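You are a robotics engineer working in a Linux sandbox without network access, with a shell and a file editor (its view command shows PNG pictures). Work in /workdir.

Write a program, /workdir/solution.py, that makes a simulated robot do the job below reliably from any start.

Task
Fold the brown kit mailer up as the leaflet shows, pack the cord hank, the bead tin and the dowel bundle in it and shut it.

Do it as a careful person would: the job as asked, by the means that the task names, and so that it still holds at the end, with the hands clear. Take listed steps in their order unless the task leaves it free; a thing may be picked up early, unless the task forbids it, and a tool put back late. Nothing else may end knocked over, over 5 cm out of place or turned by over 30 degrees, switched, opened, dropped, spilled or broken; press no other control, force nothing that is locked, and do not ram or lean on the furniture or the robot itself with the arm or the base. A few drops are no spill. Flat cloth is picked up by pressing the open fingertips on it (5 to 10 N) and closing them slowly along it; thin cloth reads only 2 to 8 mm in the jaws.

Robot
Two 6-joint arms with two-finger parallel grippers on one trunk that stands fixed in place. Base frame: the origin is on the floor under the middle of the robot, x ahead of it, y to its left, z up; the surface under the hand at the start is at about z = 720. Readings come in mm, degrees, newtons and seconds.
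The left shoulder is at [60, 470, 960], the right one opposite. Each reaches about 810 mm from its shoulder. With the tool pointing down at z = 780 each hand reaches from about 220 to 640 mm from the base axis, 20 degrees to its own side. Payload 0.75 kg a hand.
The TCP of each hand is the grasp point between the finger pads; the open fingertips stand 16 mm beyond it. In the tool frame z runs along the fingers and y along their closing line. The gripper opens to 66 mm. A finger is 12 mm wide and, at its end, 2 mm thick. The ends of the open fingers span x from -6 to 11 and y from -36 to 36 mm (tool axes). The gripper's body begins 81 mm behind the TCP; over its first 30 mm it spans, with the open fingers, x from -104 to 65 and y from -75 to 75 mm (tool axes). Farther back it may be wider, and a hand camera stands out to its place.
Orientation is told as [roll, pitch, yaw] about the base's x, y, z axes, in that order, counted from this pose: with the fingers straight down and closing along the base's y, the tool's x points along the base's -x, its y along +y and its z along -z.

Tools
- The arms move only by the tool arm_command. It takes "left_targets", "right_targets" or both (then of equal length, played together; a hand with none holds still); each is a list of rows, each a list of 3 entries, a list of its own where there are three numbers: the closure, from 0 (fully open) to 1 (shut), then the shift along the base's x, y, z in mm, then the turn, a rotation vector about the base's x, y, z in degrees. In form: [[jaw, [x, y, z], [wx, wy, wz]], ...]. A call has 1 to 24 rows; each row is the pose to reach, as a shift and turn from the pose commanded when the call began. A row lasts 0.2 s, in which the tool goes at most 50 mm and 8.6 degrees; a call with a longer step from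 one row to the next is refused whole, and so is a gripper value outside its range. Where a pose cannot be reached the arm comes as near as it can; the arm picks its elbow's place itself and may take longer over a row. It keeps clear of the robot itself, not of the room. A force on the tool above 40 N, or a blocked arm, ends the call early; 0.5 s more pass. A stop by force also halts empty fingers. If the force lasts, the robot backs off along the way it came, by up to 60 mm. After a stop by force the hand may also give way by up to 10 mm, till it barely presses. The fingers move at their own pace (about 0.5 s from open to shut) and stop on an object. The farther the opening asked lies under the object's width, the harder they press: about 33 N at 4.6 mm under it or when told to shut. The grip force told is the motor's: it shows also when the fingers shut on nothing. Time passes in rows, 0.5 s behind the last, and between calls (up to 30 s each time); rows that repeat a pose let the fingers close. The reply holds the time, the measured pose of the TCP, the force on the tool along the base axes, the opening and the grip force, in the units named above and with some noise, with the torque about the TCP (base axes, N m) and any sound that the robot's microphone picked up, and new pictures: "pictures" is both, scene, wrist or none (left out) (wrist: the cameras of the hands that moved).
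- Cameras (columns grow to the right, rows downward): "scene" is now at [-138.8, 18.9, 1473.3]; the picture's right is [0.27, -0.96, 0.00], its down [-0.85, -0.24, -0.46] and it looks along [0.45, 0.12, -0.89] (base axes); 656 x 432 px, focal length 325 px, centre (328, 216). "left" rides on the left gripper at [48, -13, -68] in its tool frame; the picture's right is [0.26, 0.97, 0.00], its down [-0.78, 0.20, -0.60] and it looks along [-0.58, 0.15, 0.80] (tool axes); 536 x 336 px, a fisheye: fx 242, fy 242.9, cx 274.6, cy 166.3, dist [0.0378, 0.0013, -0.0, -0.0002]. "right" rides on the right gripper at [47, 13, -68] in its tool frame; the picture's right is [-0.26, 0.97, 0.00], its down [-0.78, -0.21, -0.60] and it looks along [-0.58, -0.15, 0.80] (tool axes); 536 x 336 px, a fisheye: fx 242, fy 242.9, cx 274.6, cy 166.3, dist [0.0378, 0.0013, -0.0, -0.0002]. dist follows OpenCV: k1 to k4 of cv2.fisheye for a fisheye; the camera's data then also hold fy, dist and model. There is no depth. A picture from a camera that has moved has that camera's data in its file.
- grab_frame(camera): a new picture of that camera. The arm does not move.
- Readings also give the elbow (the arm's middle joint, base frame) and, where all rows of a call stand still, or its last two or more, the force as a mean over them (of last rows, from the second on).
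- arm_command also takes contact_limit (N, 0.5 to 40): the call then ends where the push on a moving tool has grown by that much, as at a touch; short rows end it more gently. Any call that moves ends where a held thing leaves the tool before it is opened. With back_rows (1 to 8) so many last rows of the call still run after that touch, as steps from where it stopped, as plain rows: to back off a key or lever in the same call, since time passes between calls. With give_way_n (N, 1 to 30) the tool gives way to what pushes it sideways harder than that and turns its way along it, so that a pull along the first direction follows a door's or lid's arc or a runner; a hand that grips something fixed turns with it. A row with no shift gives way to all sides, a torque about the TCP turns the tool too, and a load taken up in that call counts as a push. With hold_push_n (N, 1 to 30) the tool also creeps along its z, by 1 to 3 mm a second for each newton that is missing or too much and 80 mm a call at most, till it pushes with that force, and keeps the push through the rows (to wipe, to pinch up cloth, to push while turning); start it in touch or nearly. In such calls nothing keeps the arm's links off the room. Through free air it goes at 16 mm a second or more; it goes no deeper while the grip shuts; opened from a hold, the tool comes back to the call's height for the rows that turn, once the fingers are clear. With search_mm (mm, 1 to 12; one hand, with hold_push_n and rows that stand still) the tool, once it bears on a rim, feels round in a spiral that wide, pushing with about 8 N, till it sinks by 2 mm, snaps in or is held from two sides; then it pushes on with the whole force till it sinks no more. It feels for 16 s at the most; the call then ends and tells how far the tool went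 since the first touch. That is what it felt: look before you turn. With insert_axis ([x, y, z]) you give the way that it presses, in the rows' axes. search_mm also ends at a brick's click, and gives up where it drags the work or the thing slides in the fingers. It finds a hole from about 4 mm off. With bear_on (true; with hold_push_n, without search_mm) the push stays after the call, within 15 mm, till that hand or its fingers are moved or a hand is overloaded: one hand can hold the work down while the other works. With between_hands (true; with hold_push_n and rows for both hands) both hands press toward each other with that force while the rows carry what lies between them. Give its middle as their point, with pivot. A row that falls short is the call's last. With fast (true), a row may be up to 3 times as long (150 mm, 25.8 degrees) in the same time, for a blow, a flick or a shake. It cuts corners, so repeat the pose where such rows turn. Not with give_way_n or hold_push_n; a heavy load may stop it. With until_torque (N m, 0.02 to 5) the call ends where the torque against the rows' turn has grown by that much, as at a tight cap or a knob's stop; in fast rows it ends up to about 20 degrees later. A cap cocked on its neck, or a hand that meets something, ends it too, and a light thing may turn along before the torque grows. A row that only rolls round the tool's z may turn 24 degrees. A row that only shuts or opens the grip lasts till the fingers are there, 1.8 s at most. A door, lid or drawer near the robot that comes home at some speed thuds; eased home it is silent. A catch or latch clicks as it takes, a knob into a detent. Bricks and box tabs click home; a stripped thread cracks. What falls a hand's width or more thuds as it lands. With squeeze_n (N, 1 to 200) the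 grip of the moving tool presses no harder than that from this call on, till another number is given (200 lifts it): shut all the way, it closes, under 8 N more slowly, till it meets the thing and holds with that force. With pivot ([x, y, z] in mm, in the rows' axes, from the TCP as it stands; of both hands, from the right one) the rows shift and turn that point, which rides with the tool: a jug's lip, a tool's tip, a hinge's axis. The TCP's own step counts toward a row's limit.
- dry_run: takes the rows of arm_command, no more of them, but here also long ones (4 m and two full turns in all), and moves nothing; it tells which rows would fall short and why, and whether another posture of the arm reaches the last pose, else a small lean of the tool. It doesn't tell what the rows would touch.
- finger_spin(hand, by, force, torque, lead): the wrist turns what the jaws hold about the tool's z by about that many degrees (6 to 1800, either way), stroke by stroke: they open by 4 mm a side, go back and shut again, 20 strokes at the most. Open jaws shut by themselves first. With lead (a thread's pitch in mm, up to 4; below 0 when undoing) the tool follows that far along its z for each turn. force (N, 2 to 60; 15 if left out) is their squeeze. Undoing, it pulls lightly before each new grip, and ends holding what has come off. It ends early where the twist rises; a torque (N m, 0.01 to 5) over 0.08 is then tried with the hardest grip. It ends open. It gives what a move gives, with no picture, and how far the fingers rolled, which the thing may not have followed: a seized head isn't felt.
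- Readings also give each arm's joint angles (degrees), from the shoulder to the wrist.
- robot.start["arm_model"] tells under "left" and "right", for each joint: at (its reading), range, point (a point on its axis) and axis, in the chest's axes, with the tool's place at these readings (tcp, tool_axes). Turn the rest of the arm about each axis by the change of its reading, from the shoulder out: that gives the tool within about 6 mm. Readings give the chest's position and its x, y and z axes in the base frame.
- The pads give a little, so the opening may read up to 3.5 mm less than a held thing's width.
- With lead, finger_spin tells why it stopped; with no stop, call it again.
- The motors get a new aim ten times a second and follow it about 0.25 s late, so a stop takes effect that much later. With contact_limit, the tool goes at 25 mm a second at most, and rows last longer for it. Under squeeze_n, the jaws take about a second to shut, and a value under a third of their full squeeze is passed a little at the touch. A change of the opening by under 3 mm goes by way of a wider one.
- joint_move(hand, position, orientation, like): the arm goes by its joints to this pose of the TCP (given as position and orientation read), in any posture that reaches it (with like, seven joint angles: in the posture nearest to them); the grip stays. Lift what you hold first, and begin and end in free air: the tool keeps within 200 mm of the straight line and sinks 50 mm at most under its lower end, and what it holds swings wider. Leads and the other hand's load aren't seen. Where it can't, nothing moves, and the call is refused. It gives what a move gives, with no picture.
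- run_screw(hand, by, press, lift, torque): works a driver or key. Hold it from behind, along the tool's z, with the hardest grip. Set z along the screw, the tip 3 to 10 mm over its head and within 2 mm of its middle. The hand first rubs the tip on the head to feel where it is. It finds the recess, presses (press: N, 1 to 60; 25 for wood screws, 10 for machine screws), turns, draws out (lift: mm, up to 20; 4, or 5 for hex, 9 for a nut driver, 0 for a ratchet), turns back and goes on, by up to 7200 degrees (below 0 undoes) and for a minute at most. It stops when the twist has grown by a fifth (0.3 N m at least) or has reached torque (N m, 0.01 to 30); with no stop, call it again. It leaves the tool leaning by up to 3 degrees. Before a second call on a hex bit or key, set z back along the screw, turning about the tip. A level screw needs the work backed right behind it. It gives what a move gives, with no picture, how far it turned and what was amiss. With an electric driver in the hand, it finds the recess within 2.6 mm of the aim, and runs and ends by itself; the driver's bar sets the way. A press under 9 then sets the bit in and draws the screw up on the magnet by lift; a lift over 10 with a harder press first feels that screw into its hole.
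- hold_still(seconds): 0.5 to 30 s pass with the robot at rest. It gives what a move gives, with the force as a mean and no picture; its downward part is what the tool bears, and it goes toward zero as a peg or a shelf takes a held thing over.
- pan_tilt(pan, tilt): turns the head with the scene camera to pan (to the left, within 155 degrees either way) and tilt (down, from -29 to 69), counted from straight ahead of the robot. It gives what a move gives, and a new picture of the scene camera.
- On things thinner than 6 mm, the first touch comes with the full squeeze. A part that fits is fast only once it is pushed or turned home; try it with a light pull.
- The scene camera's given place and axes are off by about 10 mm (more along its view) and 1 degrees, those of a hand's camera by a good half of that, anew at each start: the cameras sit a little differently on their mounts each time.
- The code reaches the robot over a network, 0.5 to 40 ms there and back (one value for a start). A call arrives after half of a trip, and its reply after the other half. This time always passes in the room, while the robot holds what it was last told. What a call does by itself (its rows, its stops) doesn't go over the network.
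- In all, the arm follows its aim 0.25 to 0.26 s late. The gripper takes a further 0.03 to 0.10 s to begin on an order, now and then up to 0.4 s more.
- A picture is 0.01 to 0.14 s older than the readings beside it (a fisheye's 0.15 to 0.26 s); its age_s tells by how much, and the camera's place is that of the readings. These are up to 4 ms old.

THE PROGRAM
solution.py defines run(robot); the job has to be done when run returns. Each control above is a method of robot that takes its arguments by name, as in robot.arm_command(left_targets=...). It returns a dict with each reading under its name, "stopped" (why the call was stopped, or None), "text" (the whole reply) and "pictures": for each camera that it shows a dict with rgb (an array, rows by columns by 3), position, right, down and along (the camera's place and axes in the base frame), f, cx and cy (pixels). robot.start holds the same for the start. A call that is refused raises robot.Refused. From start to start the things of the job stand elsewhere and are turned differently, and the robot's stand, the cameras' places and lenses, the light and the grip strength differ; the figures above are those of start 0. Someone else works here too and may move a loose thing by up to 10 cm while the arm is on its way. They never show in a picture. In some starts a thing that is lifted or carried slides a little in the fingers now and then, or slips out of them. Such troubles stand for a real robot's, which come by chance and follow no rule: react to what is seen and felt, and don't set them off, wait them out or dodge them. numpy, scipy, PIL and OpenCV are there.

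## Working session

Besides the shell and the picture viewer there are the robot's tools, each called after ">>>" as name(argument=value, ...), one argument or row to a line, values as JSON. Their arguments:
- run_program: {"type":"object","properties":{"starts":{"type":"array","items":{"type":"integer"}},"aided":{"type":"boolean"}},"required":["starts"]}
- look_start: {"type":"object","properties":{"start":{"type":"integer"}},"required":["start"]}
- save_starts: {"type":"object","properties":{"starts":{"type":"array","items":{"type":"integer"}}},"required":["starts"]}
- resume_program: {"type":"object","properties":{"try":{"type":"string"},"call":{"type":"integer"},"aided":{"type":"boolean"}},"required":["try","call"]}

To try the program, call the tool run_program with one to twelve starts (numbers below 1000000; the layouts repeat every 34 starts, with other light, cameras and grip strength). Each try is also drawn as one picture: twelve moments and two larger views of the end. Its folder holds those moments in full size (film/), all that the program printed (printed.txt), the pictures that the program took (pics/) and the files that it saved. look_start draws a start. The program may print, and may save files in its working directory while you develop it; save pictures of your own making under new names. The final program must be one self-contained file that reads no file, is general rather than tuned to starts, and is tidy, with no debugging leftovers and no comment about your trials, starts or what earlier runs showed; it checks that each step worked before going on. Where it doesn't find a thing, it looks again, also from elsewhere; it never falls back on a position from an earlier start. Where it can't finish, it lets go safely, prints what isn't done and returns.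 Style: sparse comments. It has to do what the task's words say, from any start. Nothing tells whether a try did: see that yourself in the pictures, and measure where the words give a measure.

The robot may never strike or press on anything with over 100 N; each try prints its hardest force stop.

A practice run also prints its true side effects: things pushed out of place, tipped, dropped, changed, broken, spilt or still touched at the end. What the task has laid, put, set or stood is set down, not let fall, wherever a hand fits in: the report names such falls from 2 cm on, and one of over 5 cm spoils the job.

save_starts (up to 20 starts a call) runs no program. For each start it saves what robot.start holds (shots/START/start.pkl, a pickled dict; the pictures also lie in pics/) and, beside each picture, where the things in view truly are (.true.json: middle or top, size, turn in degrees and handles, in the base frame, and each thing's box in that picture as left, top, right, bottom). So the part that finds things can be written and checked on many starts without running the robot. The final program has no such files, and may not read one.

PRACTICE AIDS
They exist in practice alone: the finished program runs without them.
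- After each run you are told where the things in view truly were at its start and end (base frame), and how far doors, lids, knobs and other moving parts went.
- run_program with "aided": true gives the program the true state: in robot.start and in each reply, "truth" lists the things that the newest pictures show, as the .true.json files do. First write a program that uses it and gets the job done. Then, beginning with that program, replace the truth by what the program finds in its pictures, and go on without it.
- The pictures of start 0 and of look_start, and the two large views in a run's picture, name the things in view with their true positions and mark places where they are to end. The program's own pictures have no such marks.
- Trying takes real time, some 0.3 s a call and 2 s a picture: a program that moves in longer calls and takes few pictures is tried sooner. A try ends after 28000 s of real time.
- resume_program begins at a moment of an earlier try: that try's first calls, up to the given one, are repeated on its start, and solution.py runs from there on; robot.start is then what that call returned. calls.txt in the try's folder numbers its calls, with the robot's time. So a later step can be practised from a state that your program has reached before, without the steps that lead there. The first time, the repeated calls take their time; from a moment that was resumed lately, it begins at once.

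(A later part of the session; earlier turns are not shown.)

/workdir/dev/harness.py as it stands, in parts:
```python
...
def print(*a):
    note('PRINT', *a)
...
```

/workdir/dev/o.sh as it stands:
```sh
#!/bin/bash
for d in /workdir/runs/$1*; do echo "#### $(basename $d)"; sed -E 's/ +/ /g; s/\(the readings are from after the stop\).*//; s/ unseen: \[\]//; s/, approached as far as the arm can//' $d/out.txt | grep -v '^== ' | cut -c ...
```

>>> run_program(
  starts=[7,23,15,30,0,11],
  aided=true,
)

```text
start 7: the program ran to its end; ended at 768 s after 389 calls; force stops 0; side effects: none; picture: runs/068_start7/film.png
truly, at the start (base frame, mm): brown kit mailer middle [307.0, -37.0, 721.0], turned -80.0 degrees; cord hank middle [456.0, 221.0, 730.0], turned -76.0 degrees; brown kit mailer inside top [311.0, -36.0, 723.0], turned -80.0 degrees; bead tin middle [360.0, 311.0, 730.0], turned 70.0 degrees; dowel bundle middle [448.0, -257.0, 728.0], turned 89.0 degrees; brown kit mailer right outer wall middle [328.0, -157.0, 721.0], turned to -0.0 degrees (shut 90.0, open 0.0); brown kit mailer right wall top middle [334.0, -189.0, 721.0], turned to 0.0 degrees (shut 90.0, open 0.0); brown kit mailer right back ear middle [407.0, -134.0, 721.0], turned to 0.0 degrees (shut 90.0, open 0.0); brown kit mailer right front ear middle [246.0, -163.0, 721.0], turned to -0.0 degrees (shut 90.0, open 0.0); brown kit mailer right inner wall middle [339.0, -220.0, 721.0], turned to 0.0 degrees (shut 90.0, open 0.0); brown kit mailer back wall middle [388.0, -22.0, 721.0], turned to -0.0 degrees (shut 90.0, open 0.0); brown kit mailer front wall middle [225.0, -51.0, 721.0], turned to 0.0 degrees (shut 90.0, open 0.0); brown kit mailer right lid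 wing middle [487.0, -109.0, 721.0], turned to 0.0 degrees (shut 90.0, open 0.0); brown kit mailer lid middle [469.0, -8.0, 721.0], turned to -0.0 degrees (shut 90.0, open 0.0); brown kit mailer left wall top middle [280.0, 116.0, 721.0], turned to 0.0 degrees (shut 90.0, open 0.0); brown kit mailer left inner wall middle [274.0, 147.0, 721.0], turned to 0.0 degrees (shut 90.0, open 0.0)
truly, at the end (base frame, mm): brown kit mailer middle [391.0, -25.0, 721.0], turned -95.0 degrees; cord hank middle [455.0, 255.0, 730.0], turned 1.0 degrees; brown kit mailer inside top [395.0, -25.0, 723.0], turned -95.0 degrees; bead tin middle [360.0, 311.0, 730.0], turned 70.0 degrees; dowel bundle middle [443.0, -286.0, 728.0], turned -3.0 degrees; brown kit mailer right inner wall middle [382.0, -126.0, 782.0], turned to 73.3 degrees (shut 90.0, open 0.0); brown kit mailer right wall top middle [380.0, -154.0, 770.0], turned to 38.2 degrees (shut 90.0, open 0.0); brown kit mailer right lid wing middle [449.0, -133.0, 832.0], turned to -1.8 degrees (shut 90.0, open 0.0); brown kit mailer left lid wing middle [467.0, 72.0, 832.0], turned to 0.1 degrees (shut 90.0, open 0.0); brown kit mailer right front ear middle [349.0, -114.0, 752.0], turned to 83.5 degrees (shut 90.0, open 0.0); brown kit mailer left front ear middle [365.0, 69.0, 752.0], turned to 87.4 degrees (shut 90.0, open 0.0); brown kit mailer right outer wall middle [381.0, -136.0, 744.0], turned to 51.5 degrees (shut 90.0, open 0.0); brown kit mailer right back ear middle [418.0, -121.0, 752.0], turned to 81.3 degrees (shut 90.0, open 0.0); brown kit mailer left back ear middle [434.0, 65.0, 752.0], turned to 82.7 degrees (shut 90.0, open 0.0); brown kit mailer left wall top middle [404.0, 130.0, 722.0], turned to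 0.7 degrees (shut 90.0, open 0.0); brown kit mailer left outer wall middle [401.0, 97.0, 722.0], turned to 0.6 degrees (shut 90.0, open 0.0)
truly, parts that move: brown kit mailer right outer wall turns from 90 (shut) to 0 (open) degrees: -0 at the start, -0.1 to 94.6 on the way, 51.5 at the end; brown kit mailer right wall top turns from 90 (shut) to 0 (open) degrees: 0 at the start, -0.4 to 70.7 on the way, 38.2 at the end; brown kit mailer right back ear turns from 90 (shut) to 0 (open) degrees: 0 at the start, -16 to 143.9 on the way, 81.3 at the end; brown kit mailer right front ear turns from 90 (shut) to 0 (open) degrees: -0 at the start, -21.3 to 147.2 on the way, 83.5 at the end; brown kit mailer right inner wall turns from 90 (shut) to 0 (open) degrees: 0 at the start, 0 to 122.7 on the way, 73.3 at the end; brown kit mailer back wall turns from 90 (shut) to 0 (open) degrees: -0 at the start, -0 to 86.8 on the way, 81.3 at the end; brown kit mailer front wall turns from 90 (shut) to 0 (open) degrees: 0 at the start, 0 to 145.4 on the way, 82.9 at the end; brown kit mailer right lid wing turns from 90 (shut) to 0 (open) degrees: 0 at the start, -13.1 to 33.5 on the way, -1.8 at the end

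start 23: the program ran to its end; ended at 771 s after 389 calls; force stops 0; side effects: none; picture: runs/068_start23/film.png
truly, at the start (base frame, mm): brown kit mailer middle [282.0, 138.0, 721.0], turned -102.0 degrees; cord hank middle [528.0, 389.0, 730.0], turned 69.0 degrees; brown kit mailer inside top [286.0, 138.0, 723.0], turned -102.0 degrees; bead tin middle [433.0, 296.0, 730.0], turned -180.0 degrees; dowel bundle middle [438.0, -190.0, 728.0], turned 140.0 degrees; brown kit mailer right back ear middle [338.0, 11.0, 721.0], turned to 0.0 degrees (shut 90.0, open 0.0); brown kit mailer right lid wing middle [422.0, 4.0, 721.0], turned to 0.0 degrees (shut 90.0, open 0.0); brown kit mailer right outer wall middle [256.0, 19.0, 721.0], turned to -0.0 degrees (shut 90.0, open 0.0); brown kit mailer right wall top middle [250.0, -13.0, 721.0], turned to 0.0 degrees (shut 90.0, open 0.0); brown kit mailer right inner wall middle [243.0, -44.0, 721.0], turned to 0.0 degrees (shut 90.0, open 0.0); brown kit mailer back wall middle [363.0, 121.0, 721.0], turned to -0.0 degrees (shut 90.0, open 0.0); yellow cord peg middle [327.0, 467.0, 730.0], turned -90.0 degrees; brown kit mailer lid middle [443.0, 105.0, 721.0], turned to -0.0 degrees (shut 90.0, open 0.0); brown kit mailer right front ear middle [178.0, 44.0, 721.0], turned to -0.0 degrees (shut 90.0, open 0.0); brown kit mailer left inner wall middle [320.0, 321.0, 721.0], turned to 0.0 degrees (shut 90.0, open 0.0); brown kit mailer tuck flap middle [519.0, 89.0, 721.0], turned to -0.0 degrees (shut 90.0, open 0.0)
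truly, at the end (base frame, mm): brown kit mailer middle [395.0, 18.0, 721.0], turned -89.0 degrees; cord hank middle [528.0, 389.0, 730.0], turned 69.0 degrees; brown kit mailer inside top [399.0, 18.0, 723.0], turned -89.0 degrees; bead tin middle [433.0, 296.0, 730.0], turned -180.0 degrees; dowel bundle middle [435.0, -209.0, 728.0], turned 178.0 degrees; brown kit mailer right inner wall middle [396.0, -81.0, 784.0], turned to 73.4 degrees (shut 90.0, open 0.0); brown kit mailer right wall top middle [396.0, -108.0, 773.0], turned to 35.3 degrees (shut 90.0, open 0.0); brown kit mailer right lid wing middle [465.0, -85.0, 832.0], turned to -3.0 degrees (shut 90.0, open 0.0); brown kit mailer left lid wing middle [461.0, 122.0, 832.0], turned to 0.2 degrees (shut 90.0, open 0.0); brown kit mailer right front ear middle [363.0, -74.0, 751.0], turned to 87.3 degrees (shut 90.0, open 0.0); brown kit mailer left front ear middle [360.0, 109.0, 751.0], turned to 85.1 degrees (shut 90.0, open 0.0); brown kit mailer right outer wall middle [396.0, -92.0, 746.0], turned to 55.9 degrees (shut 90.0, open 0.0); brown kit mailer right back ear middle [431.0, -75.0, 753.0], turned to 81.1 degrees (shut 90.0, open 0.0); brown kit mailer left back ear middle [429.0, 111.0, 753.0], turned to 81.9 degrees (shut 90.0, open 0.0); brown kit mailer left wall top middle [393.0, 173.0, 722.0], turned to 0.7 degrees (shut 90.0, open 0.0); brown kit mailer left outer wall middle [393.0, 140.0, 722.0], turned to 0.5 degrees (shut 90.0, open 0.0)
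truly, parts that move: brown kit mailer right back ear turns from 90 (shut) to 0 (open) degrees: 0 at the start, -14.6 to 143.4 on the way, 81.1 at the end; brown kit mailer right lid wing turns from 90 (shut) to 0 (open) degrees: 0 at the start, -23 to 53.1 on the way, -3 at the end; brown kit mailer right outer wall turns from 90 (shut) to 0 (open) degrees: -0 at the start, -0 to 99.3 on the way, 55.9 at the end; brown kit mailer right wall top turns from 90 (shut) to 0 (open) degrees: 0 at the start, -0.3 to 64.9 on the way, 35.3 at the end; brown kit mailer right inner wall turns from 90 (shut) to 0 (open) degrees: 0 at the start, 0 to 124.3 on the way, 73.4 at the end; brown kit mailer back wall turns from 90 (shut) to 0 (open) degrees: -0 at the start, -0 to 86.9 on the way, 80.8 at the end; brown kit mailer lid turns from 90 (shut) to 0 (open) degrees: -0 at the start, -0.1 to 8.6 on the way, 4.5 at the end; brown kit mailer right front ear turns from 90 (shut) to 0 (open) degrees: -0 at the start, -18 to 153.5 on the way, 87.3 at the end

start 15: the program ran to its end; ended at 803 s after 398 calls; force stops 0; side effects: none; picture: runs/068_start15/film.png
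truly, at the start (base frame, mm): brown kit mailer middle [263.0, -130.0, 721.0], turned -108.0 degrees; cord hank middle [404.0, 172.0, 730.0], turned -134.0 degrees; brown kit mailer inside top [267.0, -131.0, 723.0], turned -108.0 degrees; bead tin middle [480.0, 22.0, 730.0], turned 38.0 degrees; dowel bundle middle [415.0, -389.0, 728.0], turned 65.0 degrees; brown kit mailer right lid wing middle [390.0, -278.0, 721.0], turned to 0.0 degrees (shut 90.0, open 0.0); brown kit mailer left wall top middle [310.0, 18.0, 721.0], turned to 0.0 degrees (shut 90.0, open 0.0); brown kit mailer left inner wall middle [320.0, 48.0, 721.0], turned to 0.0 degrees (shut 90.0, open 0.0); brown kit mailer left outer wall middle [300.0, -13.0, 721.0], turned to -0.0 degrees (shut 90.0, open 0.0); brown kit mailer tuck flap middle [494.0, -203.0, 721.0], turned to -0.0 degrees (shut 90.0, open 0.0); brown kit mailer left front ear middle [220.0, 3.0, 721.0], turned to -0.0 degrees (shut 90.0, open 0.0); brown kit mailer lid middle [420.0, -179.0, 721.0], turned to -0.0 degrees (shut 90.0, open 0.0); brown kit mailer left back ear middle [375.0, -46.0, 721.0], turned to 0.0 degrees (shut 90.0, open 0.0); brown kit mailer right back ear middle [307.0, -263.0, 721.0], turned to 0.0 degrees (shut 90.0, open 0.0); brown kit mailer front wall middle [184.0, -105.0, 721.0], turned to 0.0 degrees (shut 90.0, open 0.0); brown kit mailer back wall middle [343.0, -155.0, 721.0], turned to -0.0 degrees (shut 90.0, open 0.0)
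truly, at the end (base frame, mm): brown kit mailer middle [393.0, -16.0, 721.0], turned -93.0 degrees; cord hank middle [404.0, 266.0, 730.0], turned -179.0 degrees; brown kit mailer inside top [397.0, -16.0, 723.0], turned -93.0 degrees; bead tin middle [504.0, 199.0, 730.0], turned 39.0 degrees; dowel bundle middle [415.0, -389.0, 728.0], turned 65.0 degrees; brown kit mailer right inner wall middle [388.0, -117.0, 783.0], turned to 73.3 degrees (shut 90.0, open 0.0); brown kit mailer right wall top middle [386.0, -144.0, 771.0], turned to 35.7 degrees (shut 90.0, open 0.0); brown kit mailer right lid wing middle [456.0, -123.0, 832.0], turned to -2.0 degrees (shut 90.0, open 0.0); brown kit mailer left lid wing middle [467.0, 83.0, 832.0], turned to 0.1 degrees (shut 90.0, open 0.0); brown kit mailer right front ear middle [355.0, -106.0, 751.0], turned to 85.4 degrees (shut 90.0, open 0.0); brown kit mailer left front ear middle [366.0, 77.0, 751.0], turned to 85.0 degrees (shut 90.0, open 0.0); brown kit mailer right outer wall middle [387.0, -127.0, 745.0], turned to 52.8 degrees (shut 90.0, open 0.0); brown kit mailer right back ear middle [423.0, -111.0, 752.0], turned to 83.5 degrees (shut 90.0, open 0.0); brown kit mailer left back ear middle [434.0, 77.0, 752.0], turned to 77.9 degrees (shut 90.0, open 0.0); brown kit mailer left wall top middle [402.0, 138.0, 722.0], turned to 0.7 degrees (shut 90.0, open 0.0); brown kit mailer left outer wall middle [400.0, 106.0, 722.0], turned to 0.4 degrees (shut 90.0, open 0.0)
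truly, parts that move: brown kit mailer right lid wing turns from 90 (shut) to 0 (open) degrees: 0 at the start, -17.5 to 40.8 on the way, -2 at the end; brown kit mailer left wall top turns from 90 (shut) to 0 (open) degrees: 0 at the start, -0.5 to 1.5 on the way, 0.7 at the end; brown kit mailer left inner wall turns from 90 (shut) to 0 (open) degrees: 0 at the start, 0 to 0.9 on the way, 0.6 at the end; brown kit mailer left outer wall turns from 90 (shut) to 0 (open) degrees: -0 at the start, -0.9 to 0.9 on the way, 0.4 at the end; brown kit mailer tuck flap turns from 90 (shut) to 0 (open) degrees: -0 at the start, -0 to 0.1 on the way, 0.1 at the end; brown kit mailer left front ear turns from 90 (shut) to 0 (open) degrees: -0 at the start, -23.1 to 150.2 on the way, 85 at the end; brown kit mailer lid turns from 90 (shut) to 0 (open) degrees: -0 at the start, -0 to 8.4 on the way, 3.7 at the end; brown kit mailer left back ear turns from 90 (shut) to 0 (open) degrees: 0 at the start, -14.9 to 138.8 on the way, 77.9 at the end

start 30: the program ran to its end; ended at 764 s after 382 calls; force stops 0; side effects: none; picture: runs/068_start30/film.png
truly, at the start (base frame, mm): brown kit mailer middle [300.0, 156.0, 721.0], turned -123.0 degrees; cord hank middle [501.0, 425.0, 730.0], turned 30.0 degrees; brown kit mailer inside top [303.0, 154.0, 723.0], turned -123.0 degrees; bead tin middle [509.0, 316.0, 730.0], turned -41.0 degrees; dowel bundle middle [479.0, -193.0, 728.0], turned 166.0 degrees; yellow cord peg middle [327.0, 467.0, 730.0], turned -90.0 degrees; green cord peg middle [492.0, 518.0, 730.0], turned -90.0 degrees; green swag cord middle [422.0, 560.0, 725.0]; brown kit mailer left inner wall middle [402.0, 313.0, 721.0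], turned to 0.0 degrees (shut 90.0, open 0.0); brown kit mailer left wall top middle [384.0, 286.0, 721.0], turned to 0.0 degrees (shut 90.0, open 0.0); yellow cord peg middle [327.0, 603.0, 730.0], turned -90.0 degrees; brown kit mailer left front ear middle [294.0, 296.0, 721.0], turned to -0.0 degrees (shut 90.0, open 0.0); yellow swag cord middle [239.0, 535.0, 724.0]; brown kit mailer left outer wall middle [367.0, 259.0, 721.0], turned to -0.0 degrees (shut 90.0, open 0.0); green cord peg middle [492.0, 602.0, 730.0], turned -90.0 degrees; brown kit mailer right back ear middle [307.0, 17.0, 721.0], turned to 0.0 degrees (shut 90.0, open 0.0)
truly, at the end (base frame, mm): brown kit mailer middle [403.0, 22.0, 721.0], turned -92.0 degrees; cord hank middle [501.0, 425.0, 730.0], turned 30.0 degrees; brown kit mailer inside top [407.0, 22.0, 723.0], turned -92.0 degrees; bead tin middle [509.0, 316.0, 730.0], turned -41.0 degrees; dowel bundle middle [519.0, -201.0, 728.0], turned 88.0 degrees; brown kit mailer right inner wall middle [399.0, -79.0, 782.0], turned to 72.7 degrees (shut 90.0, open 0.0); brown kit mailer right wall top middle [398.0, -107.0, 771.0], turned to 39.2 degrees (shut 90.0, open 0.0); brown kit mailer right lid wing middle [471.0, -84.0, 831.0], turned to -2.0 degrees (shut 90.0, open 0.0); brown kit mailer left lid wing middle [477.0, 122.0, 831.0], turned to 0.2 degrees (shut 90.0, open 0.0); brown kit mailer left front ear middle [371.0, 115.0, 752.0], turned to 85.4 degrees (shut 90.0, open 0.0); brown kit mailer right front ear middle [365.0, -70.0, 752.0], turned to 81.9 degrees (shut 90.0, open 0.0); brown kit mailer right outer wall middle [399.0, -89.0, 745.0], turned to 52.2 degrees (shut 90.0, open 0.0); brown kit mailer right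 back ear middle [435.0, -72.0, 752.0], turned to 84.0 degrees (shut 90.0, open 0.0); brown kit mailer left back ear middle [441.0, 114.0, 752.0], turned to 80.4 degrees (shut 90.0, open 0.0); brown kit mailer left wall top middle [408.0, 176.0, 722.0], turned to 0.8 degrees (shut 90.0, open 0.0); brown kit mailer left outer wall middle [407.0, 144.0, 722.0], turned to 0.3 degrees (shut 90.0, open 0.0)
truly, parts that move: brown kit mailer left inner wall turns from 90 (shut) to 0 (open) degrees: 0 at the start, 0 to 1.1 on the way, 0.8 at the end; brown kit mailer left wall top turns from 90 (shut) to 0 (open) degrees: 0 at the start, -0.8 to 1.3 on the way, 0.8 at the end; brown kit mailer left front ear turns from 90 (shut) to 0 (open) degrees: -0 at the start, -22.9 to 151.1 on the way, 85.4 at the end; brown kit mailer left outer wall turns from 90 (shut) to 0 (open) degrees: -0 at the start, -0.2 to 0.9 on the way, 0.3 at the end; brown kit mailer right back ear turns from 90 (shut) to 0 (open) degrees: 0 at the start, -16.2 to 148.5 on the way, 84 at the end; brown kit mailer left back ear turns from 90 (shut) to 0 (open) degrees: 0 at the start, -16.2 to 142.9 on the way, 80.4 at the end; brown kit mailer front wall turns from 90 (shut) to 0 (open) degrees: 0 at the start, 0 to 146.4 on the way, 81.1 at the end; brown kit mailer back wall turns from 90 (shut) to 0 (open) degrees: -0 at the start, -0 to 84.3 on the way, 81.1 at the end

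start 0: the program ran to its end; ended at 736 s after 360 calls; force stops 0; side effects: none; picture: runs/068_start0/film.png
truly, at the start (base frame, mm): brown kit mailer middle [267.0, 48.0, 721.0], turned -91.0 degrees; cord hank middle [363.0, 245.0, 730.0], turned 143.0 degrees; brown kit mailer inside top [271.0, 48.0, 723.0], turned -91.0 degrees; bead tin middle [518.0, 270.0, 730.0], turned -143.0 degrees; dowel bundle middle [355.0, -247.0, 728.0], turned 6.0 degrees; brown kit mailer right lid wing middle [430.0, -59.0, 721.0], turned to 0.0 degrees (shut 90.0, open 0.0); brown kit mailer right back ear middle [347.0, -68.0, 721.0], turned to 0.0 degrees (shut 90.0, open 0.0); brown kit mailer right wall top middle [264.0, -107.0, 721.0], turned to 0.0 degrees (shut 90.0, open 0.0); brown kit mailer right inner wall middle [263.0, -139.0, 721.0], turned to 0.0 degrees (shut 90.0, open 0.0); brown kit mailer right outer wall middle [265.0, -75.0, 721.0], turned to -0.0 degrees (shut 90.0, open 0.0); brown kit mailer lid middle [432.0, 44.0, 721.0], turned to -0.0 degrees (shut 90.0, open 0.0); brown kit mailer back wall middle [351.0, 46.0, 721.0], turned to -0.0 degrees (shut 90.0, open 0.0); brown kit mailer tuck flap middle [510.0, 43.0, 721.0], turned to -0.0 degrees (shut 90.0, open 0.0); yellow cord peg middle [327.0, 367.0, 730.0], turned -90.0 degrees; brown kit mailer right front ear middle [183.0, -64.0, 721.0], turned to -0.0 degrees (shut 90.0, open 0.0); brown kit mailer left inner wall middle [271.0, 234.0, 721.0], turned to 0.0 degrees (shut 90.0, open 0.0)
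truly, at the end (base frame, mm): brown kit mailer middle [389.0, 36.0, 721.0], turned -90.0 degrees; cord hank middle [362.0, 301.0, 730.0], turned -179.0 degrees; brown kit mailer inside top [393.0, 35.0, 723.0], turned -90.0 degrees; bead tin middle [518.0, 270.0, 730.0], turned -143.0 degrees; dowel bundle middle [349.0, -142.0, 728.0], turned 24.0 degrees; brown kit mailer right inner wall middle [388.0, -64.0, 794.0], turned to 73.9 degrees (shut 90.0, open 0.0); brown kit mailer right wall top middle [388.0, -87.0, 776.0], turned to 11.8 degrees (shut 90.0, open 0.0); brown kit mailer right front ear middle [346.0, -55.0, 756.0], turned to 87.0 degrees (shut 90.0, open 0.0); brown kit mailer left front ear middle [347.0, 128.0, 756.0], turned to 84.2 degrees (shut 90.0, open 0.0); brown kit mailer right outer wall middle [388.0, -72.0, 747.0], turned to 61.4 degrees (shut 90.0, open 0.0); brown kit mailer left lid wing middle [487.0, 138.0, 824.0], turned to 0.1 degrees (shut 90.0, open 0.0); brown kit mailer right lid wing middle [486.0, -68.0, 823.0], turned to -1.9 degrees (shut 90.0, open 0.0); brown kit mailer left back ear middle [434.0, 128.0, 756.0], turned to 82.6 degrees (shut 90.0, open 0.0); brown kit mailer right back ear middle [432.0, -56.0, 756.0], turned to 86.7 degrees (shut 90.0, open 0.0); brown kit mailer left wall top middle [390.0, 190.0, 722.0], turned to 0.9 degrees (shut 90.0, open 0.0); brown kit mailer left outer wall middle [390.0, 158.0, 722.0], turned to 0.1 degrees (shut 90.0, open 0.0)
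truly, parts that move: brown kit mailer right lid wing turns from 90 (shut) to 0 (open) degrees: 0 at the start, -14.7 to 36.3 on the way, -1.9 at the end; brown kit mailer right back ear turns from 90 (shut) to 0 (open) degrees: 0 at the start, -14.8 to 148.5 on the way, 86.7 at the end; brown kit mailer right wall top turns from 90 (shut) to 0 (open) degrees: 0 at the start, -7.5 to 60.5 on the way, 11.8 at the end; brown kit mailer right inner wall turns from 90 (shut) to 0 (open) degrees: 0 at the start, 0 to 124.2 on the way, 73.9 at the end; brown kit mailer right outer wall turns from 90 (shut) to 0 (open) degrees: -0 at the start, -0.7 to 108.7 on the way, 61.4 at the end; brown kit mailer lid turns from 90 (shut) to 0 (open) degrees: -0 at the start, -0.2 to 8.6 on the way, 3 at the end; brown kit mailer back wall turns from 90 (shut) to 0 (open) degrees: -0 at the start, -0 to 87.8 on the way, 65.4 at the end; brown kit mailer tuck flap turns from 90 (shut) to 0 (open) degrees: -0 at the start, -0 to 0.2 on the way, 0.1 at the end

start 11: the program ran to its end; ended at 171 s after 91 calls; force stops 4, the hardest at 40 N; side effects: none; picture: runs/068_start11/film.png
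truly, at the start (base frame, mm): brown kit mailer middle [282.0, 123.0, 721.0], turned -98.0 degrees; cord hank middle [538.0, 281.0, 730.0], turned -85.0 degrees; brown kit mailer inside top [286.0, 123.0, 723.0], turned -98.0 degrees; bead tin middle [443.0, 304.0, 730.0], turned -135.0 degrees; dowel bundle middle [408.0, -199.0, 728.0], turned 103.0 degrees; brown kit mailer right inner wall middle [257.0, -62.0, 721.0], turned to 0.0 degrees (shut 90.0, open 0.0); brown kit mailer right wall top middle [262.0, -30.0, 721.0], turned to 0.0 degrees (shut 90.0, open 0.0); brown kit mailer right outer wall middle [266.0, 2.0, 721.0], turned to -0.0 degrees (shut 90.0, open 0.0); brown kit mailer right back ear middle [348.0, 0.0, 721.0], turned to 0.0 degrees (shut 90.0, open 0.0); brown kit mailer right front ear middle [186.0, 21.0, 721.0], turned to -0.0 degrees (shut 90.0, open 0.0); brown kit mailer right lid wing middle [432.0, -1.0, 721.0], turned to 0.0 degrees (shut 90.0, open 0.0); brown kit mailer back wall middle [364.0, 112.0, 721.0], turned to -0.0 degrees (shut 90.0, open 0.0); yellow cord peg middle [327.0, 417.0, 730.0], turned -90.0 degrees; brown kit mailer front wall middle [200.0, 134.0, 721.0], turned to 0.0 degrees (shut 90.0, open 0.0); green cord peg middle [492.0, 468.0, 730.0], turned -90.0 degrees; green swag cord middle [422.0, 510.0, 725.0]
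truly, at the end (base frame, mm): brown kit mailer middle [339.0, 10.0, 722.0], turned -89.0 degrees; cord hank middle [538.0, 281.0, 730.0], turned -85.0 degrees; brown kit mailer inside top [343.0, 10.0, 723.0], turned -89.0 degrees; bead tin middle [443.0, 304.0, 730.0], turned -135.0 degrees; dowel bundle middle [410.0, -250.0, 728.0], turned -179.0 degrees; brown kit mailer left front ear middle [255.0, 122.0, 722.0], turned to 0.0 degrees (shut 90.0, open 0.0); brown kit mailer right front ear middle [260.0, -105.0, 722.0], turned to 0.0 degrees (shut 90.0, open 0.0); brown kit mailer left wall top middle [336.0, 165.0, 722.0], turned to -0.6 degrees (shut 90.0, open 0.0); brown kit mailer left outer wall middle [336.0, 132.0, 722.0], turned to 0.1 degrees (shut 90.0, open 0.0); brown kit mailer left inner wall middle [335.0, 196.0, 722.0], turned to 0.5 degrees (shut 90.0, open 0.0); brown kit mailer right wall top middle [342.0, -145.0, 722.0], turned to -0.3 degrees (shut 90.0, open 0.0); brown kit mailer right outer wall middle [341.0, -113.0, 722.0], turned to 0.0 degrees (shut 90.0, open 0.0); brown kit mailer right inner wall middle [343.0, -177.0, 722.0], turned to 0.4 degrees (shut 90.0, open 0.0); brown kit mailer left back ear middle [414.0, 125.0, 736.0], turned to 0.2 degrees (shut 90.0, open 0.0); brown kit mailer right back ear middle [419.0, -102.0, 736.0], turned to 0.1 degrees (shut 90.0, open 0.0); brown kit mailer front wall middle [256.0, 8.0, 722.0], turned to 0.1 degrees (shut 90.0, open 0.0)
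truly, parts that move: brown kit mailer right inner wall turns from 90 (shut) to 0 (open) degrees: 0 at the start, 0 to 0.5 on the way, 0.4 at the end; brown kit mailer right wall top turns from 90 (shut) to 0 (open) degrees: 0 at the start, -0.4 to 0.4 on the way, -0.3 at the end; brown kit mailer right outer wall turns from 90 (shut) to 0 (open) degrees: -0 at the start, -0.1 to 0.1 on the way, 0 at the end; brown kit mailer right back ear turns from 90 (shut) to 0 (open) degrees: 0 at the start, 0 to 0.1 on the way, 0.1 at the end; brown kit mailer right front ear turns from 90 (shut) to 0 (open) degrees: -0 at the start, -0 to -0 on the way, 0 at the end; brown kit mailer right lid wing turns from 90 (shut) to 0 (open) degrees: 0 at the start, 0 to 34.1 on the way, 13.7 at the end; brown kit mailer back wall turns from 90 (shut) to 0 (open) degrees: -0 at the start, -0 to 73.6 on the way, 33.8 at the end; brown kit mailer front wall turns from 90 (shut) to 0 (open) degrees: 0 at the start, 0 to 0.1 on the way, 0.1 at the end
```

```bash
cd /workdir; dev/o.sh 068 130 | grep -v 'place ' | awk '/^####/{n=0} {n++; if(n<=19) print}'
```

```text
#### 068_start0
calibrated [276.8 46.9 -1.2] shift [ 9.8 -1.1 -0.2]
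 30 true [302.8 22.9 -0.2]
 54 true [303.8 22.9 0.8] B=34 Lid=8 rW=15
 62 true [399.8 21.9 -0.2]
 77 true [398.8 21.9 -0.2] B=83 Lid=6 rW=-2 unseen: ['B']
 99 true [400.8 23.9 0.8] F=48 Lid=4 rFE=22
115 true [401.8 23.9 1.8] F=85 lFE=-2 rFE=-3
137 true [401.8 24.9 1.8] F=76 B=78 rFE=87 rBE=82
158 true [401.8 24.9 1.8] F=76 B=77 lFE=84 lBE=83
174 true [401.8 24.9 1.8] rO=0 rT=1 rI=18
194 true [401.8 24.9 1.8] F=68 B=63 rBE=87 rO=61 rT=6 rI=19
215 true [402.8 24.9 1.8] rO=61 rT=9 rI=22
234 true [401.8 24.9 1.8] rO=61 rT=32 rI=22
255 true [398.8 33.9 -1.2] rO=61 rT=32 rI=34
276 true [398.8 33.9 -1.2] rO=61 rT=21 rI=69
297 true [398.8 33.9 -1.2] rO=61 rT=14 rI=72
318 true [398.8 33.9 -1.2] rO=61 rT=13 rI=73
339 true [398.8 33.9 -1.2] rO=61 rT=13 rI=73
#### 068_start11
calibrated [284.9 123. -8.2] shift [ 2.9 0. -0.2]
 32 true [312.9 24. 1.8]
 59 true [315.9 21. 1.8] B=34 Lid=8 rW=14
 !! 63 ['drag:813', 'slide_to:1334', 'raise_walls:1380'] ['stopped in row 3 (left hand): the force on the tool passed its limit at
PRINT slide the mailer into place: stopped in row 3 (left hand): the force on the tool passed its limit at 40 N 
 67 true [319.9 20. 1.8]
 !! 71 ['drag:813', 'slide_to:1334', 'raise_walls:1380'] ['stopped in row 4 (left hand): the force on the tool passed its limit at
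PRINT slide the mailer into place: stopped in row 4 (left hand): the force on the tool passed its limit at 40 N 
 75 true [326.9 17. 1.8]
 !! 79 ['drag:813', 'slide_to:1334', 'raise_walls:1380'] ['stopped in row 4 (left hand): the force on the tool passed its limit at
PRINT slide the mailer into place: stopped in row 4 (left hand): the force on the tool passed its limit at 40 N 
 83 true [333.9 14. 0.8]
 !! 87 ['drag:813', 'slide_to:1334', 'raise_walls:1380'] ['stopped in row 3 (left hand): the force on the tool passed its limit at
PRINT slide the mailer into place: stopped in row 3 (left hand): the force on the tool passed its limit at 40 N 
 91 true [341.9 10. 0.8]
GAVE UP could not slide the mailer into place
#### 068_start15
calibrated [ 265.9 -135.1 -18. ] shift [ 2.9 -5.1 -0. ]
 43 true [304.9 -32.1 1. ]
 68 true [306.9 -33.1 2. ] B=34 Lid=8 rW=17
 75 true [395.9 -21.1 1. ]
 90 true [395.9 -20.1 1. ] B=83 Lid=8 rW=-2 unseen: ['B']
111 true [397.9 -19.1 2. ] F=48 B=81 Lid=4 rFE=21
126 true [401.9 -17.1 4. ] F=86 lFE=-9 rFE=-3
148 true [400.9 -17.1 4. ] F=79 B=74 rFE=85 rBE=84
 !! 160 ['reach:260', 'turn_ears:995', 'turn_in:1392'] ["left hand out of reach: row 5 (row 5: the arm would meet the robot's body
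PRINT turn in the left ears: an arm fell short
165 true [401.9 -17.1 4. ] F=79 B=75 lFE=-9 lBE=78
179 true [401.9 -17.1 4. ] F=77 B=75 lFE=85 lBE=78
196 true [402.9 -17.1 4. ] rO=0 rT=2 rI=20
214 true [402.9 -17.1 4. ] rO=50 rT=36 rI=21
236 true [399.9 -17.1 2. ] B=78 rO=53 rT=36 rI=67
257 true [396.9 -17.1 1. ] F=80 B=80 rO=53 rT=36 rI=71
 !! 264 ['roll_over:1056', 'roll_side:1074', 'roll:1402'] ['stopped in row 14 (right hand): the held thing left the tool; the comm
279 true [396.9 -19.1 -1. ] rO=53 rT=36 rI=72
#### 068_start23
calibrated [282.9 141. -11.3] shift [0.9 3. 0.7]
 32 true [305.9 27. -1.3]
PRINT lift the lid: a flap slid off the right fingertip
 45 true [307.9 25. -0.3] B=-0 Lid=0 rW=6
 69 true [308.9 24. 0.7] B=32 Lid=8 rW=24
 77 true [400.9 20. -0.3]
 92 true [400.9 21. -0.3] B=83 Lid=7 rW=-3
113 true [400.9 22. 0.7] F=48 Lid=5 rFE=21
128 true [401.9 22. 1.7] F=85 lFE=-2 rFE=-3
150 true [402.9 22. 1.7] F=75 B=79 rFE=87 rBE=81
172 true [402.9 22. 1.7] F=76 B=78 lFE=85 lBE=82
190 true [402.9 22. 1.7] rO=0 rT=1 rI=17
210 true [402.9 22. 1.7] F=73 B=73 rO=55 rT=35 rI=16
231 true [402.9 22. 1.7] rO=56 rT=35 rI=65
253 true [400.9 22. 0.7] rO=56 rT=35 rI=66
274 true [397.9 19. -1.3] F=78 B=78 rO=56 rT=35 rI=67
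294 true [395.9 19. -3.3] F=80 B=80 rO=56 rT=35 rI=71
 !! 301 ['roll_over:1056', 'roll_side:1074', 'roll:1402'] ['stopped in row 14 (right hand): the held thing left the tool; the comm
#### 068_start30
calibrated [299. 158. -32.8] shift [-1. 2. 0.2]
 34 true [304. 47. -5.8]
 42 true [308. 23. -0.8]
 69 true [309. 22. -0.8] B=33 Lid=8 rW=16
 77 true [400. 22. 0.2]
 92 true [400. 23. 1.2] B=83 Lid=6 lBE=-3 rBE=-3 rW=-2 unseen: ['B']
115 true [402. 25. 2.2] F=46 Lid=0 rFE=20
130 true [409. 30. 5.2] F=86 lFE=-8 rFE=-2
150 true [409. 30. 5.2] F=79 B=74 rFE=82 rBE=84
172 true [409. 30. 5.2] F=78 B=77 lFE=86 lBE=81
189 true [409. 33. 5.2] rO=0 rT=-0 rI=22
208 true [409. 33. 5.2] rO=48 rT=39 rI=31
230 true [406. 33. 4.2] F=80 B=80 rO=51 rT=39 rI=70
 !! 238 ['roll_over:1056', 'roll_side:1074', 'roll:1402'] ['stopped in row 14 (right hand): the held thing left the tool; the comm
253 true [404. 33. 3.2] rO=51 rT=39 rI=72
275 true [403. 30. 1.2] rO=51 rT=39 rI=72
296 true [404. 29. 1.2] rO=52 rT=39 rI=72
318 true [404. 28. 1.2] rO=52 rT=39 rI=73
#### 068_start7
calibrated [310.4 -33.9 10.5] shift [3.4 3.1 0.5]
 41 true [309.4 -23.9 2.5]
 65 true [310.4 -23.9 4.5] B=34 Lid=8 rW=13
 73 true [399.4 -21.9 -0.5]
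 88 true [399.4 -21.9 -0.5] B=83 Lid=6 lBE=-3 rBE=-3 rW=-2
111 true [398.4 -20.9 -0.5] F=47 rFE=20
126 true [403.4 -18.9 0.5] F=86 lFE=-7 rFE=-2
148 true [403.4 -18.9 0.5] F=76 B=78 rFE=84 rBE=81
170 true [403.4 -18.9 0.5] F=77 B=77 lFE=88 lBE=83
186 true [404.4 -17.9 1.5] rO=0 rT=2 rI=20
206 true [403.4 -16.9 1.5] rO=49 rT=38 rI=21
227 true [401.4 -17.9 -0.5] F=80 B=80 rO=51 rT=38 rI=69
249 true [396.4 -18.9 -3.5] rO=52 rT=38 rI=72
270 true [393.4 -18.9 -5.5] rO=51 rT=38 rI=72
 !! 277 ['roll_over:1056', 'roll_side:1074', 'roll:1402'] ['stopped in row 14 (right hand): the held thing left the tool; the comm
292 true [392.4 -18.9 -5.5] rO=52 rT=38 rI=73
 !! 299 ['roll_over:1056', 'roll_side:1074', 'roll:1402'] ['stopped in row 14 (right hand): the held thing left the tool; the comm
 !! 300 ['roll_over:1056', 'roll_side:1074', 'roll:1402'] ['stopped in row 1 (right hand): the held thing left the tool; the comma
```

```bash
cd /workdir; for d in runs/068*; do echo $d $(grep '^== ' $d/out.txt | tail -1) $(stat -c %y $d/out.txt | cut -c12-19) $(stat -c %y $d/film.png | cut -c12-19); done; python3 dev/lg.py 068_start30 192 228 'F|B|rO|rT|rI' | cut -c1-150; echo;  python3 dev/lg.py 068_start11 60 64 'F|B' | cut -c1-150
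```

```text
runs/068_start0 == roll the side walls call 158 clock 356 real 311 22:14:10 00:00:00
runs/068_start11 == raise the front and back walls call 23 clock 54 real 54 22:06:12 00:00:00
runs/068_start15 == roll the side walls call 179 clock 412 real 348 22:14:56 00:00:00
runs/068_start23 == roll the side walls call 172 clock 388 real 335 22:14:36 00:00:00
runs/068_start30 == roll the side walls call 172 clock 395 real 327 22:14:25 00:00:00
runs/068_start7 == roll the side walls call 170 clock 374 real 308 22:14:19 00:00:00
192 hold:696 L(-0 38 12.0)e(-0 0 2)f(-4 4 4)g0 box 410 31 721 5/0 B=77 F=78 rI=22
193 hold:697 L(-0 38 4.8)e(-0 -0 2)f(3 -6 28)g0 box 410 31 721 5/0 B=77 F=78 rI=22
194 crease_side:1023 R(-3 -204 29.0)e(-3 1 -1)f(-7 -1 6)g60 box 410 31 721 5/0 B=77 F=78 rI=22
195 crease_side:1023 R(1 -205 29.0)e(1 1 -1)f(-9 -1 4)g60 box 410 31 721 5/0 B=77 F=78 rI=22
196 crease_side:1024 R(1 -161 30.2)e(1 -0 0)f(-7 -2 5)g60 box 410 31 721 5/0 B=77 F=78 rI=22
197 crease_side:1026 R(1 -72 104.9)e(1 1 2)f(-7 -6 6)g60 box 410 31 721 5/0 B=77 F=78 rI=27 rO=90 rT=4
198 crease_side:1030 R(1 -68 104.0)e(1 1 2)f(-8 -7 6)g60 box 410 31 721 5/0 B=77 F=78 rI=31 rO=92 rT=7
199 crease_side:1033 R(1 -64 99.2)e(1 4 5)f(-6 -5 10)g59 box 410 31 721 5/0 B=77 F=78 rI=50 rO=92 rT=15
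200 crease_side:1033 R(0 -65 91.1)e(0 2 2)f(6 1 12)g58 box 410 31 721 5/0 B=77 F=78 rI=55 rO=87 rT=47
201 crease_side:1033 R(1 -66 88.0)e(1 1 2)f(1 -1 25)g56 box 410 31 721 5/0 B=77 F=78 rI=38 rO=85 rT=70
202 crease_side:1033 R(1 -66 87.6)e(1 1 3)f(2 -0 29)g55 box 410 31 721 5/0 B=77 F=78 rI=35 rO=85 rT=71
203 crease_side:1034 L(-0 38 4.7)e(-0 -0 2)f(2 -4 24)g0 R(0 -66 87.3)e(0 1 3)f(2 -0 29)g55 box 410 31 721 5/0 B=77 F=78 rI=33 rO=85 rT=72
204 crease_side:1035 R(1 -135 116.4)e(1 1 -0)f(9 4 -7)g60 box 410 31 721 5/0 B=77 F=78 rI=31 rO=48 rT=39
205 unpin:708 L(2 49 87.3)e(2 1 -1)f(6 -9 -6)g0 box 410 31 721 5/0 B=77 F=78 rI=31 rO=48 rT=39
206 travel:689 L(-40 107 134.3)e(35 -36 -43)f(6 -8 -5)g66 R(-74 -143 177.8)e(1 0 1)f(10 5 -3)g66 box 410 31 721 5/0 F=78 rI=31 rT=39
207 travel:689 L(-75 143 175.7)e(-0 0 -1)f(8 -6 -3)g66 R(-74 -143 177.9)e(1 0 1)f(8 4 -3)g66 box 410 31 721 5/0 rI=31 rO=48 rT=39
208 look_down:731 box 410 31 721 5/0 rI=31 rO=48 rT=39
209 travel:689 L(-37 98 132.8)e(-37 60 43)f(-5 6 2)g0 R(-0 -153 72.7)e(4 0 2)f(-5 -2 4)g60 box 410 31 721 5/0 F=78 rI=31 rO=48 rT=39
210 travel:689 L(-1 38 88.7)e(-1 0 -1)f(-6 8 3)g0 R(-0 -153 72.6)e(4 0 1)f(-4 -1 5)g60 box 410 31 721 5/0 F=78 rI=31 rO=48 rT=39
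211 hold:696 L(1 35 10.6)e(1 -3 1)f(-1 1 4)g0 box 410 31 721 5/0 B=77 F=78 rI=31 rO=48 rT=39
212 hold:697 L(0 35 4.6)e(0 -3 2)f(5 -9 22)g0 box 410 31 721 5/0 B=77 F=78 rI=31 rO=48 rT=39
213 roll_over:1053 R(-2 -119 50.4)e(2 -0 1)f(-8 -4 4)g60 box 410 31 721 5/0 B=77 F=78 rI=42 rO=55 rT=54
214 roll_over:1053 R(-2 -118 49.0)e(2 1 -0)f(6 3 -0)g60 box 410 31 721 5/0 B=77 F=78 rI=43 rO=55 rT=55
215 roll_over:1054 R(-10 -71 68.5)e(-6 3 -0)f(-10 -9 6)g60 box 410 31 721 5/0 B=77 F=78 rI=31 rO=91 rT=38
216 roll_over:1056 R(-7 -86 42.8)e(-3 3 1)f(-4 -6 4)g16 box 408 31 721 4/0 B=77 F=77 rI=104 rO=90 rT=53
217 roll_over:1060 R(-8 -88 42.9)e(-4 2 -2)f(1 1 -8)g15 box 407 31 722 4/0 B=77 F=78 rI=111 rO=89 rT=50
218 roll_over:1065 R(-7 -88 42.5)e(-3 2 1)f(2 3 16)g14 box 407 31 721 4/0 B=78 F=78 rI=113 rO=90 rT=50
219 roll_over:1065 R(-7 -89 42.2)e(-3 2 1)f(3 4 27)g14 box 407 31 721 4/0 B=78 F=78 rI=113 rO=90 rT=51
220 roll_over:1065 R(-7 -89 41.7)e(-3 1 1)f(2 2 25)g13 box 407 31 721 4/0 B=78 F=78 rI=113 rO=90 rT=54
221 roll_over:1065 R(-8 -89 41.0)e(-4 1 0)f(3 4 29)g12 box 407 31 721 4/0 B=79 F=79 rI=113 rO=90 rT=56
222 roll_over:1065 R(-8 -90 40.3)e(-4 0 0)f(-1 -1 30)g11 box 407 31 721 4/0 B=79 F=79 rI=114 rO=90 rT=58
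223 roll_over:1065 R(-8 -90 39.9)e(-4 0 1)f(-0 0 31)g9 box 407 31 721 4/0 B=80 F=80 rI=119 rO=90 rT=58
224 roll_over:1065 R(-8 -91 39.7)e(-4 -0 1)f(-1 -2 33)g8 box 407 31 721 4/0 B=80 F=80 rI=120 rO=90 rT=59
225 roll_over:1068 R(-6 -87 42.9)e(2 3 3)f(-1 -0 -3)g34 box 407 31 721 4/0 B=80 F=80 rI=93 rO=87 rT=48
226 roll_over:1069 R(-6 -90 82.2)e(-2 1 -3)f(0 -0 -6)g34 box 407 31 721 4/0 B=80 F=80 rI=70 rO=51 rT=39
227 unpin:708 L(0 48 86.5)e(-1 1 -2)f(7 -9 -5)g0 box 407 31 721 4/0 F=80 rI=70 rO=51 rT=39
228 travel:689 L(-40 108 134.8)e(35 -35 -42)f(5 -5 -4)g66 R(-60 -134 130.0)e(15 9 -47)f(9 7 -4)g66 box 407 31 721 4/0 rI=70 rO=51 rT=39

60 travel:689 L(0 165 44.7)e(0 -0 -0)f(-5 6 1)g0 R(1 -165 46.0)e(1 0 1)f(-5 -8 3)g0 box 313 21 721 2/0
61 drag:806 L(-0 165 10.3)e(-0 -0 0)f(-2 3 4)g0 R(2 -163 13.6)e(2 2 4)f(0 0 3)g0 box 313 21 721 2/0
62 drag:807 L(0 165 8.0)e(0 -0 5)f(-2 3 32)g0 R(1 -164 2.6)e(1 1 -0)f(4 5 13)g0 box 313 21 722 2/0
63 drag:813 L(-87 165 8.6)e(-87 0 6)f(4 -4 1)g0 R(-76 -164 2.8)e(-77 0 -0)f(5 5 4)g0 box 317 20 722 2/0 stopped in row 3 (left hand): the force on the
64 withdraw:723 L(-4 167 76.3)e(-4 3 -2)f(1 1 -6)g0 box 317 20 722 2/0
```

```bash
cd /workdir; cat > tmp/hz.py <<'EOF'
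import glob,pickle,numpy as np
for d in sorted(glob.glob('/workdir/runs/06[78]*')):
    L=pickle.load(open(d+'/log.pkl','rb')); out={'left':[],'right':[]}
    for e in L:
        w=e['where'][0] if e['where'] else ''
        for h,(p,aim,f,gap,moved) in e['tips'].items():
            if moved and e['joints'][h]['push'][2]<-4 and aim[2]<4 and w.startswith(('hold','drag','pry')):
                out[h].append('%s%.1f'%(w[0],p[2]-(0 if w[0]=='p' else 2.8)))
    print(d[-11:],'L',' '.join(out['left'][:20]),'\n            R',' '.join(out['right'][:20]))
EOF
python3 tmp/hz.py; python3 dev/lg.py 068_start23 131 147 'F|B|rFE|rBE' | cut -c1-150
```

```text
067_start15 L d-0.4 d-0.7 h-0.8 h2.4 d-0.7 d-1.5 d-1.5 h-1.2 h0.2 h-1.0 h-1.5 h-1.7 h-1.7 
            R d0.4 d0.6 p3.0 d0.8 d0.3 d0.1 p3.9
067_start23 L d-0.3 d0.2 d0.1 h-0.3 h-0.6 h2.3 d0.1 d-0.3 d-0.2 h-0.4 h0.4 h0.1 h-0.1 h-0.4 h-0.3 h0.7 h0.9 h0.8 h0.5 h0.9 
            R d-1.2 d-0.8 d-0.9 p1.9 p1.4 d-0.7 d-1.1 d-1.0 p1.8 p2.2 h-0.9 p2.0 p2.0
067_start30 L d-0.3 d0.7 d0.7 d1.2 d0.5 d0.8 d0.7 h0.2 h3.8 d0.7 d-0.0 d-0.1 h-0.3 h0.9 h-0.1 h-0.5 h-0.3 
            R d-0.3 d0.1 d-0.4 d-2.9 d0.1 d0.1 d0.3 p2.4 d0.1 d-0.2 d-0.4 p3.0
/067_start7 L d-0.8 d-0.7 h-1.6 h-1.5 h1.3 d-1.0 d-1.4 d-1.4 h-1.3 h-0.9 h-1.1 h-1.2 h-1.4 h-0.5 h-0.7 h-0.7 h-0.7 h-0.9 
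            R d-1.6 d-1.3 p0.0 p0.2 d-1.6 d-2.2 d-2.3 p1.4 h-1.5 p0.9
/068_start0 L d-1.0 d-1.0 h-0.5 h2.0 d-0.8 d-1.3 d-1.3 h-0.3 h0.6 h0.2 h0.1 h-0.1 h0.2 h-0.1 h0.2 h0.1 h0.1 h-0.1 h0.1 h-0.1 
            R d-1.1 d-0.8 p1.5 d-1.0 d-1.1 d-1.3 p1.8 h-0.6 p1.7
068_start11 L d4.6 d5.3 d5.2 h7.7 h8.6 d5.2 d5.8 d5.3 d6.0 d5.3 d6.0 d5.5 d6.1 
            R d0.1 d-0.3 d-0.2 p1.7 d-0.2 d-0.0 d-0.4 d-0.0 d-0.4 d-0.1 d-0.5 d-0.0
068_start15 L d-0.7 d-0.8 h-0.9 h2.6 d-0.8 d-1.5 h-1.4 h-0.1 h-0.9 h0.5 h0.3 h0.4 h0.7 h0.5 h0.3 h0.5 h0.3 h0.2 h0.2 h0.4 
            R d0.2 d0.1 p2.6 d0.3 d-0.1 p3.0 h0.5 h0.8 p2.6
068_start23 L d-0.1 d0.4 d0.1 h-0.4 h-0.1 h2.6 d0.1 d-0.3 d-0.2 h-0.1 h0.1 h0.1 h0.8 h0.8 h1.0 h1.1 h0.8 h1.0 h0.8 h0.9 
            R d-1.2 d-0.9 d-0.6 p1.8 p1.8 d-0.8 d-1.0 d-1.2 p1.9 h-0.1 p1.7
068_start30 L d-0.4 d1.0 d0.9 d0.5 d0.7 d1.0 h0.4 h3.9 d0.8 d0.0 d0.0 h-0.3 h1.0 h-0.2 h2.0 h2.0 h2.0 h1.8 h1.9 h2.1 
            R d-0.3 d-0.0 d0.2 d0.2 d0.2 d0.2 p2.7 d0.2 d-0.1 d-0.2 p3.1 h0.1 p3.0
/068_start7 L d-1.1 d-1.1 h-1.9 h0.8 d-1.1 d-1.8 d-1.9 h-1.5 h-1.1 h-1.2 h-0.8 h-0.8 h-0.8 h-1.0 h-0.9 h-1.0 h-1.0 h-1.1 h-0.9 h-1.1 
            R d-1.3 d-1.1 p0.3 d-1.1 d-1.8 d-1.8 p1.6 h-0.5 p1.1
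131 hold:696 L(0 38 11.8)e(0 -0 2)f(-3 3 4)g0 box 401 19 722 1/0 B=81 F=85 rBE=-1
132 hold:697 L(0 38 3.6)e(0 -0 1)f(3 -2 26)g0 box 401 19 721 1/0 B=81 F=85 rBE=-1
133 turn_ears:995 R(80 -125 15.7)e(2 -1 1)f(-5 -4 4)g0 box 402 19 721 1/0 B=81 F=85 rBE=6
134 turn_ears:995 R(80 -125 15.6)e(2 -1 1)f(3 -0 2)g0 box 402 19 721 1/0 B=81 F=85 rBE=7
135 turn_ears:995 R(79 -125 14.4)e(1 -2 -1)f(2 -1 2)g0 box 401 19 721 1/0 B=82 F=85 rBE=7
136 turn_ears:996 R(15 -100 22.1)e(-4 5 1)f(1 -1 -7)g0 box 401 19 721 1/0 B=87 F=85 rBE=82 rFE=-3
137 turn_ears:999 R(30 -63 23.6)e(-1 1 1)f(-7 -5 4)g0 box 401 19 721 1/0 B=80 F=85 rBE=142 rFE=-3
138 turn_ears:1000 L(-0 38 3.7)e(-0 0 1)f(2 -1 26)g0 R(31 -62 23.6)e(0 1 1)f(-6 -6 4)g0 box 401 19 721 1/0 B=80 F=85 rBE=143 rFE=-3
139 turn_ears:1001 R(14 -168 44.5)e(-1 2 -0)f(6 3 -8)g0 box 401 19 721 1/0 B=79 F=85 rBE=81 rFE=-3
140 turn_ears:995 R(-81 -121 14.1)e(-3 2 -1)f(-4 -4 4)g0 box 401 19 721 1/0 B=79 F=85 rFE=-3
141 turn_ears:995 R(-79 -122 14.1)e(0 1 -1)f(-3 -2 0)g0 box 401 19 721 1/0 B=79 F=85 rBE=81 rFE=-3
142 turn_ears:996 R(-20 -103 22.0)e(-1 1 1)f(-7 -5 5)g0 box 401 19 721 1/0 B=79 F=84 rBE=81 rFE=76
143 turn_ears:999 R(-36 -61 23.0)e(-5 3 0)f(-2 -2 3)g0 box 401 19 721 1/0 B=79 F=75 rBE=81 rFE=153
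144 turn_ears:1000 L(0 38 3.7)e(-0 0 1)f(1 -0 26)g0 R(-36 -61 22.5)e(-6 2 -0)f(-2 -3 3)g0 box 401 19 721 1/0 B=79 F=75 rBE=81 rFE=154
145 turn_ears:1001 R(-14 -170 45.1)e(1 -0 0)f(6 2 -7)g0 box 401 19 721 1/0 B=79 F=75 rBE=81 rFE=87
146 unpin:708 L(0 49 85.6)e(0 1 -2)f(6 -6 -5)g0 box 402 19 721 1/0 B=79 F=75 rBE=81 rFE=87
147 travel:689 L(-45 113 140.3)e(30 -30 -37)f(7 -7 -4)g66 R(-37 -170 116.3)e(38 -27 -61)f(0 -1 -6)g66 box 402 19 721 1/0 rBE=81 rFE=87
```

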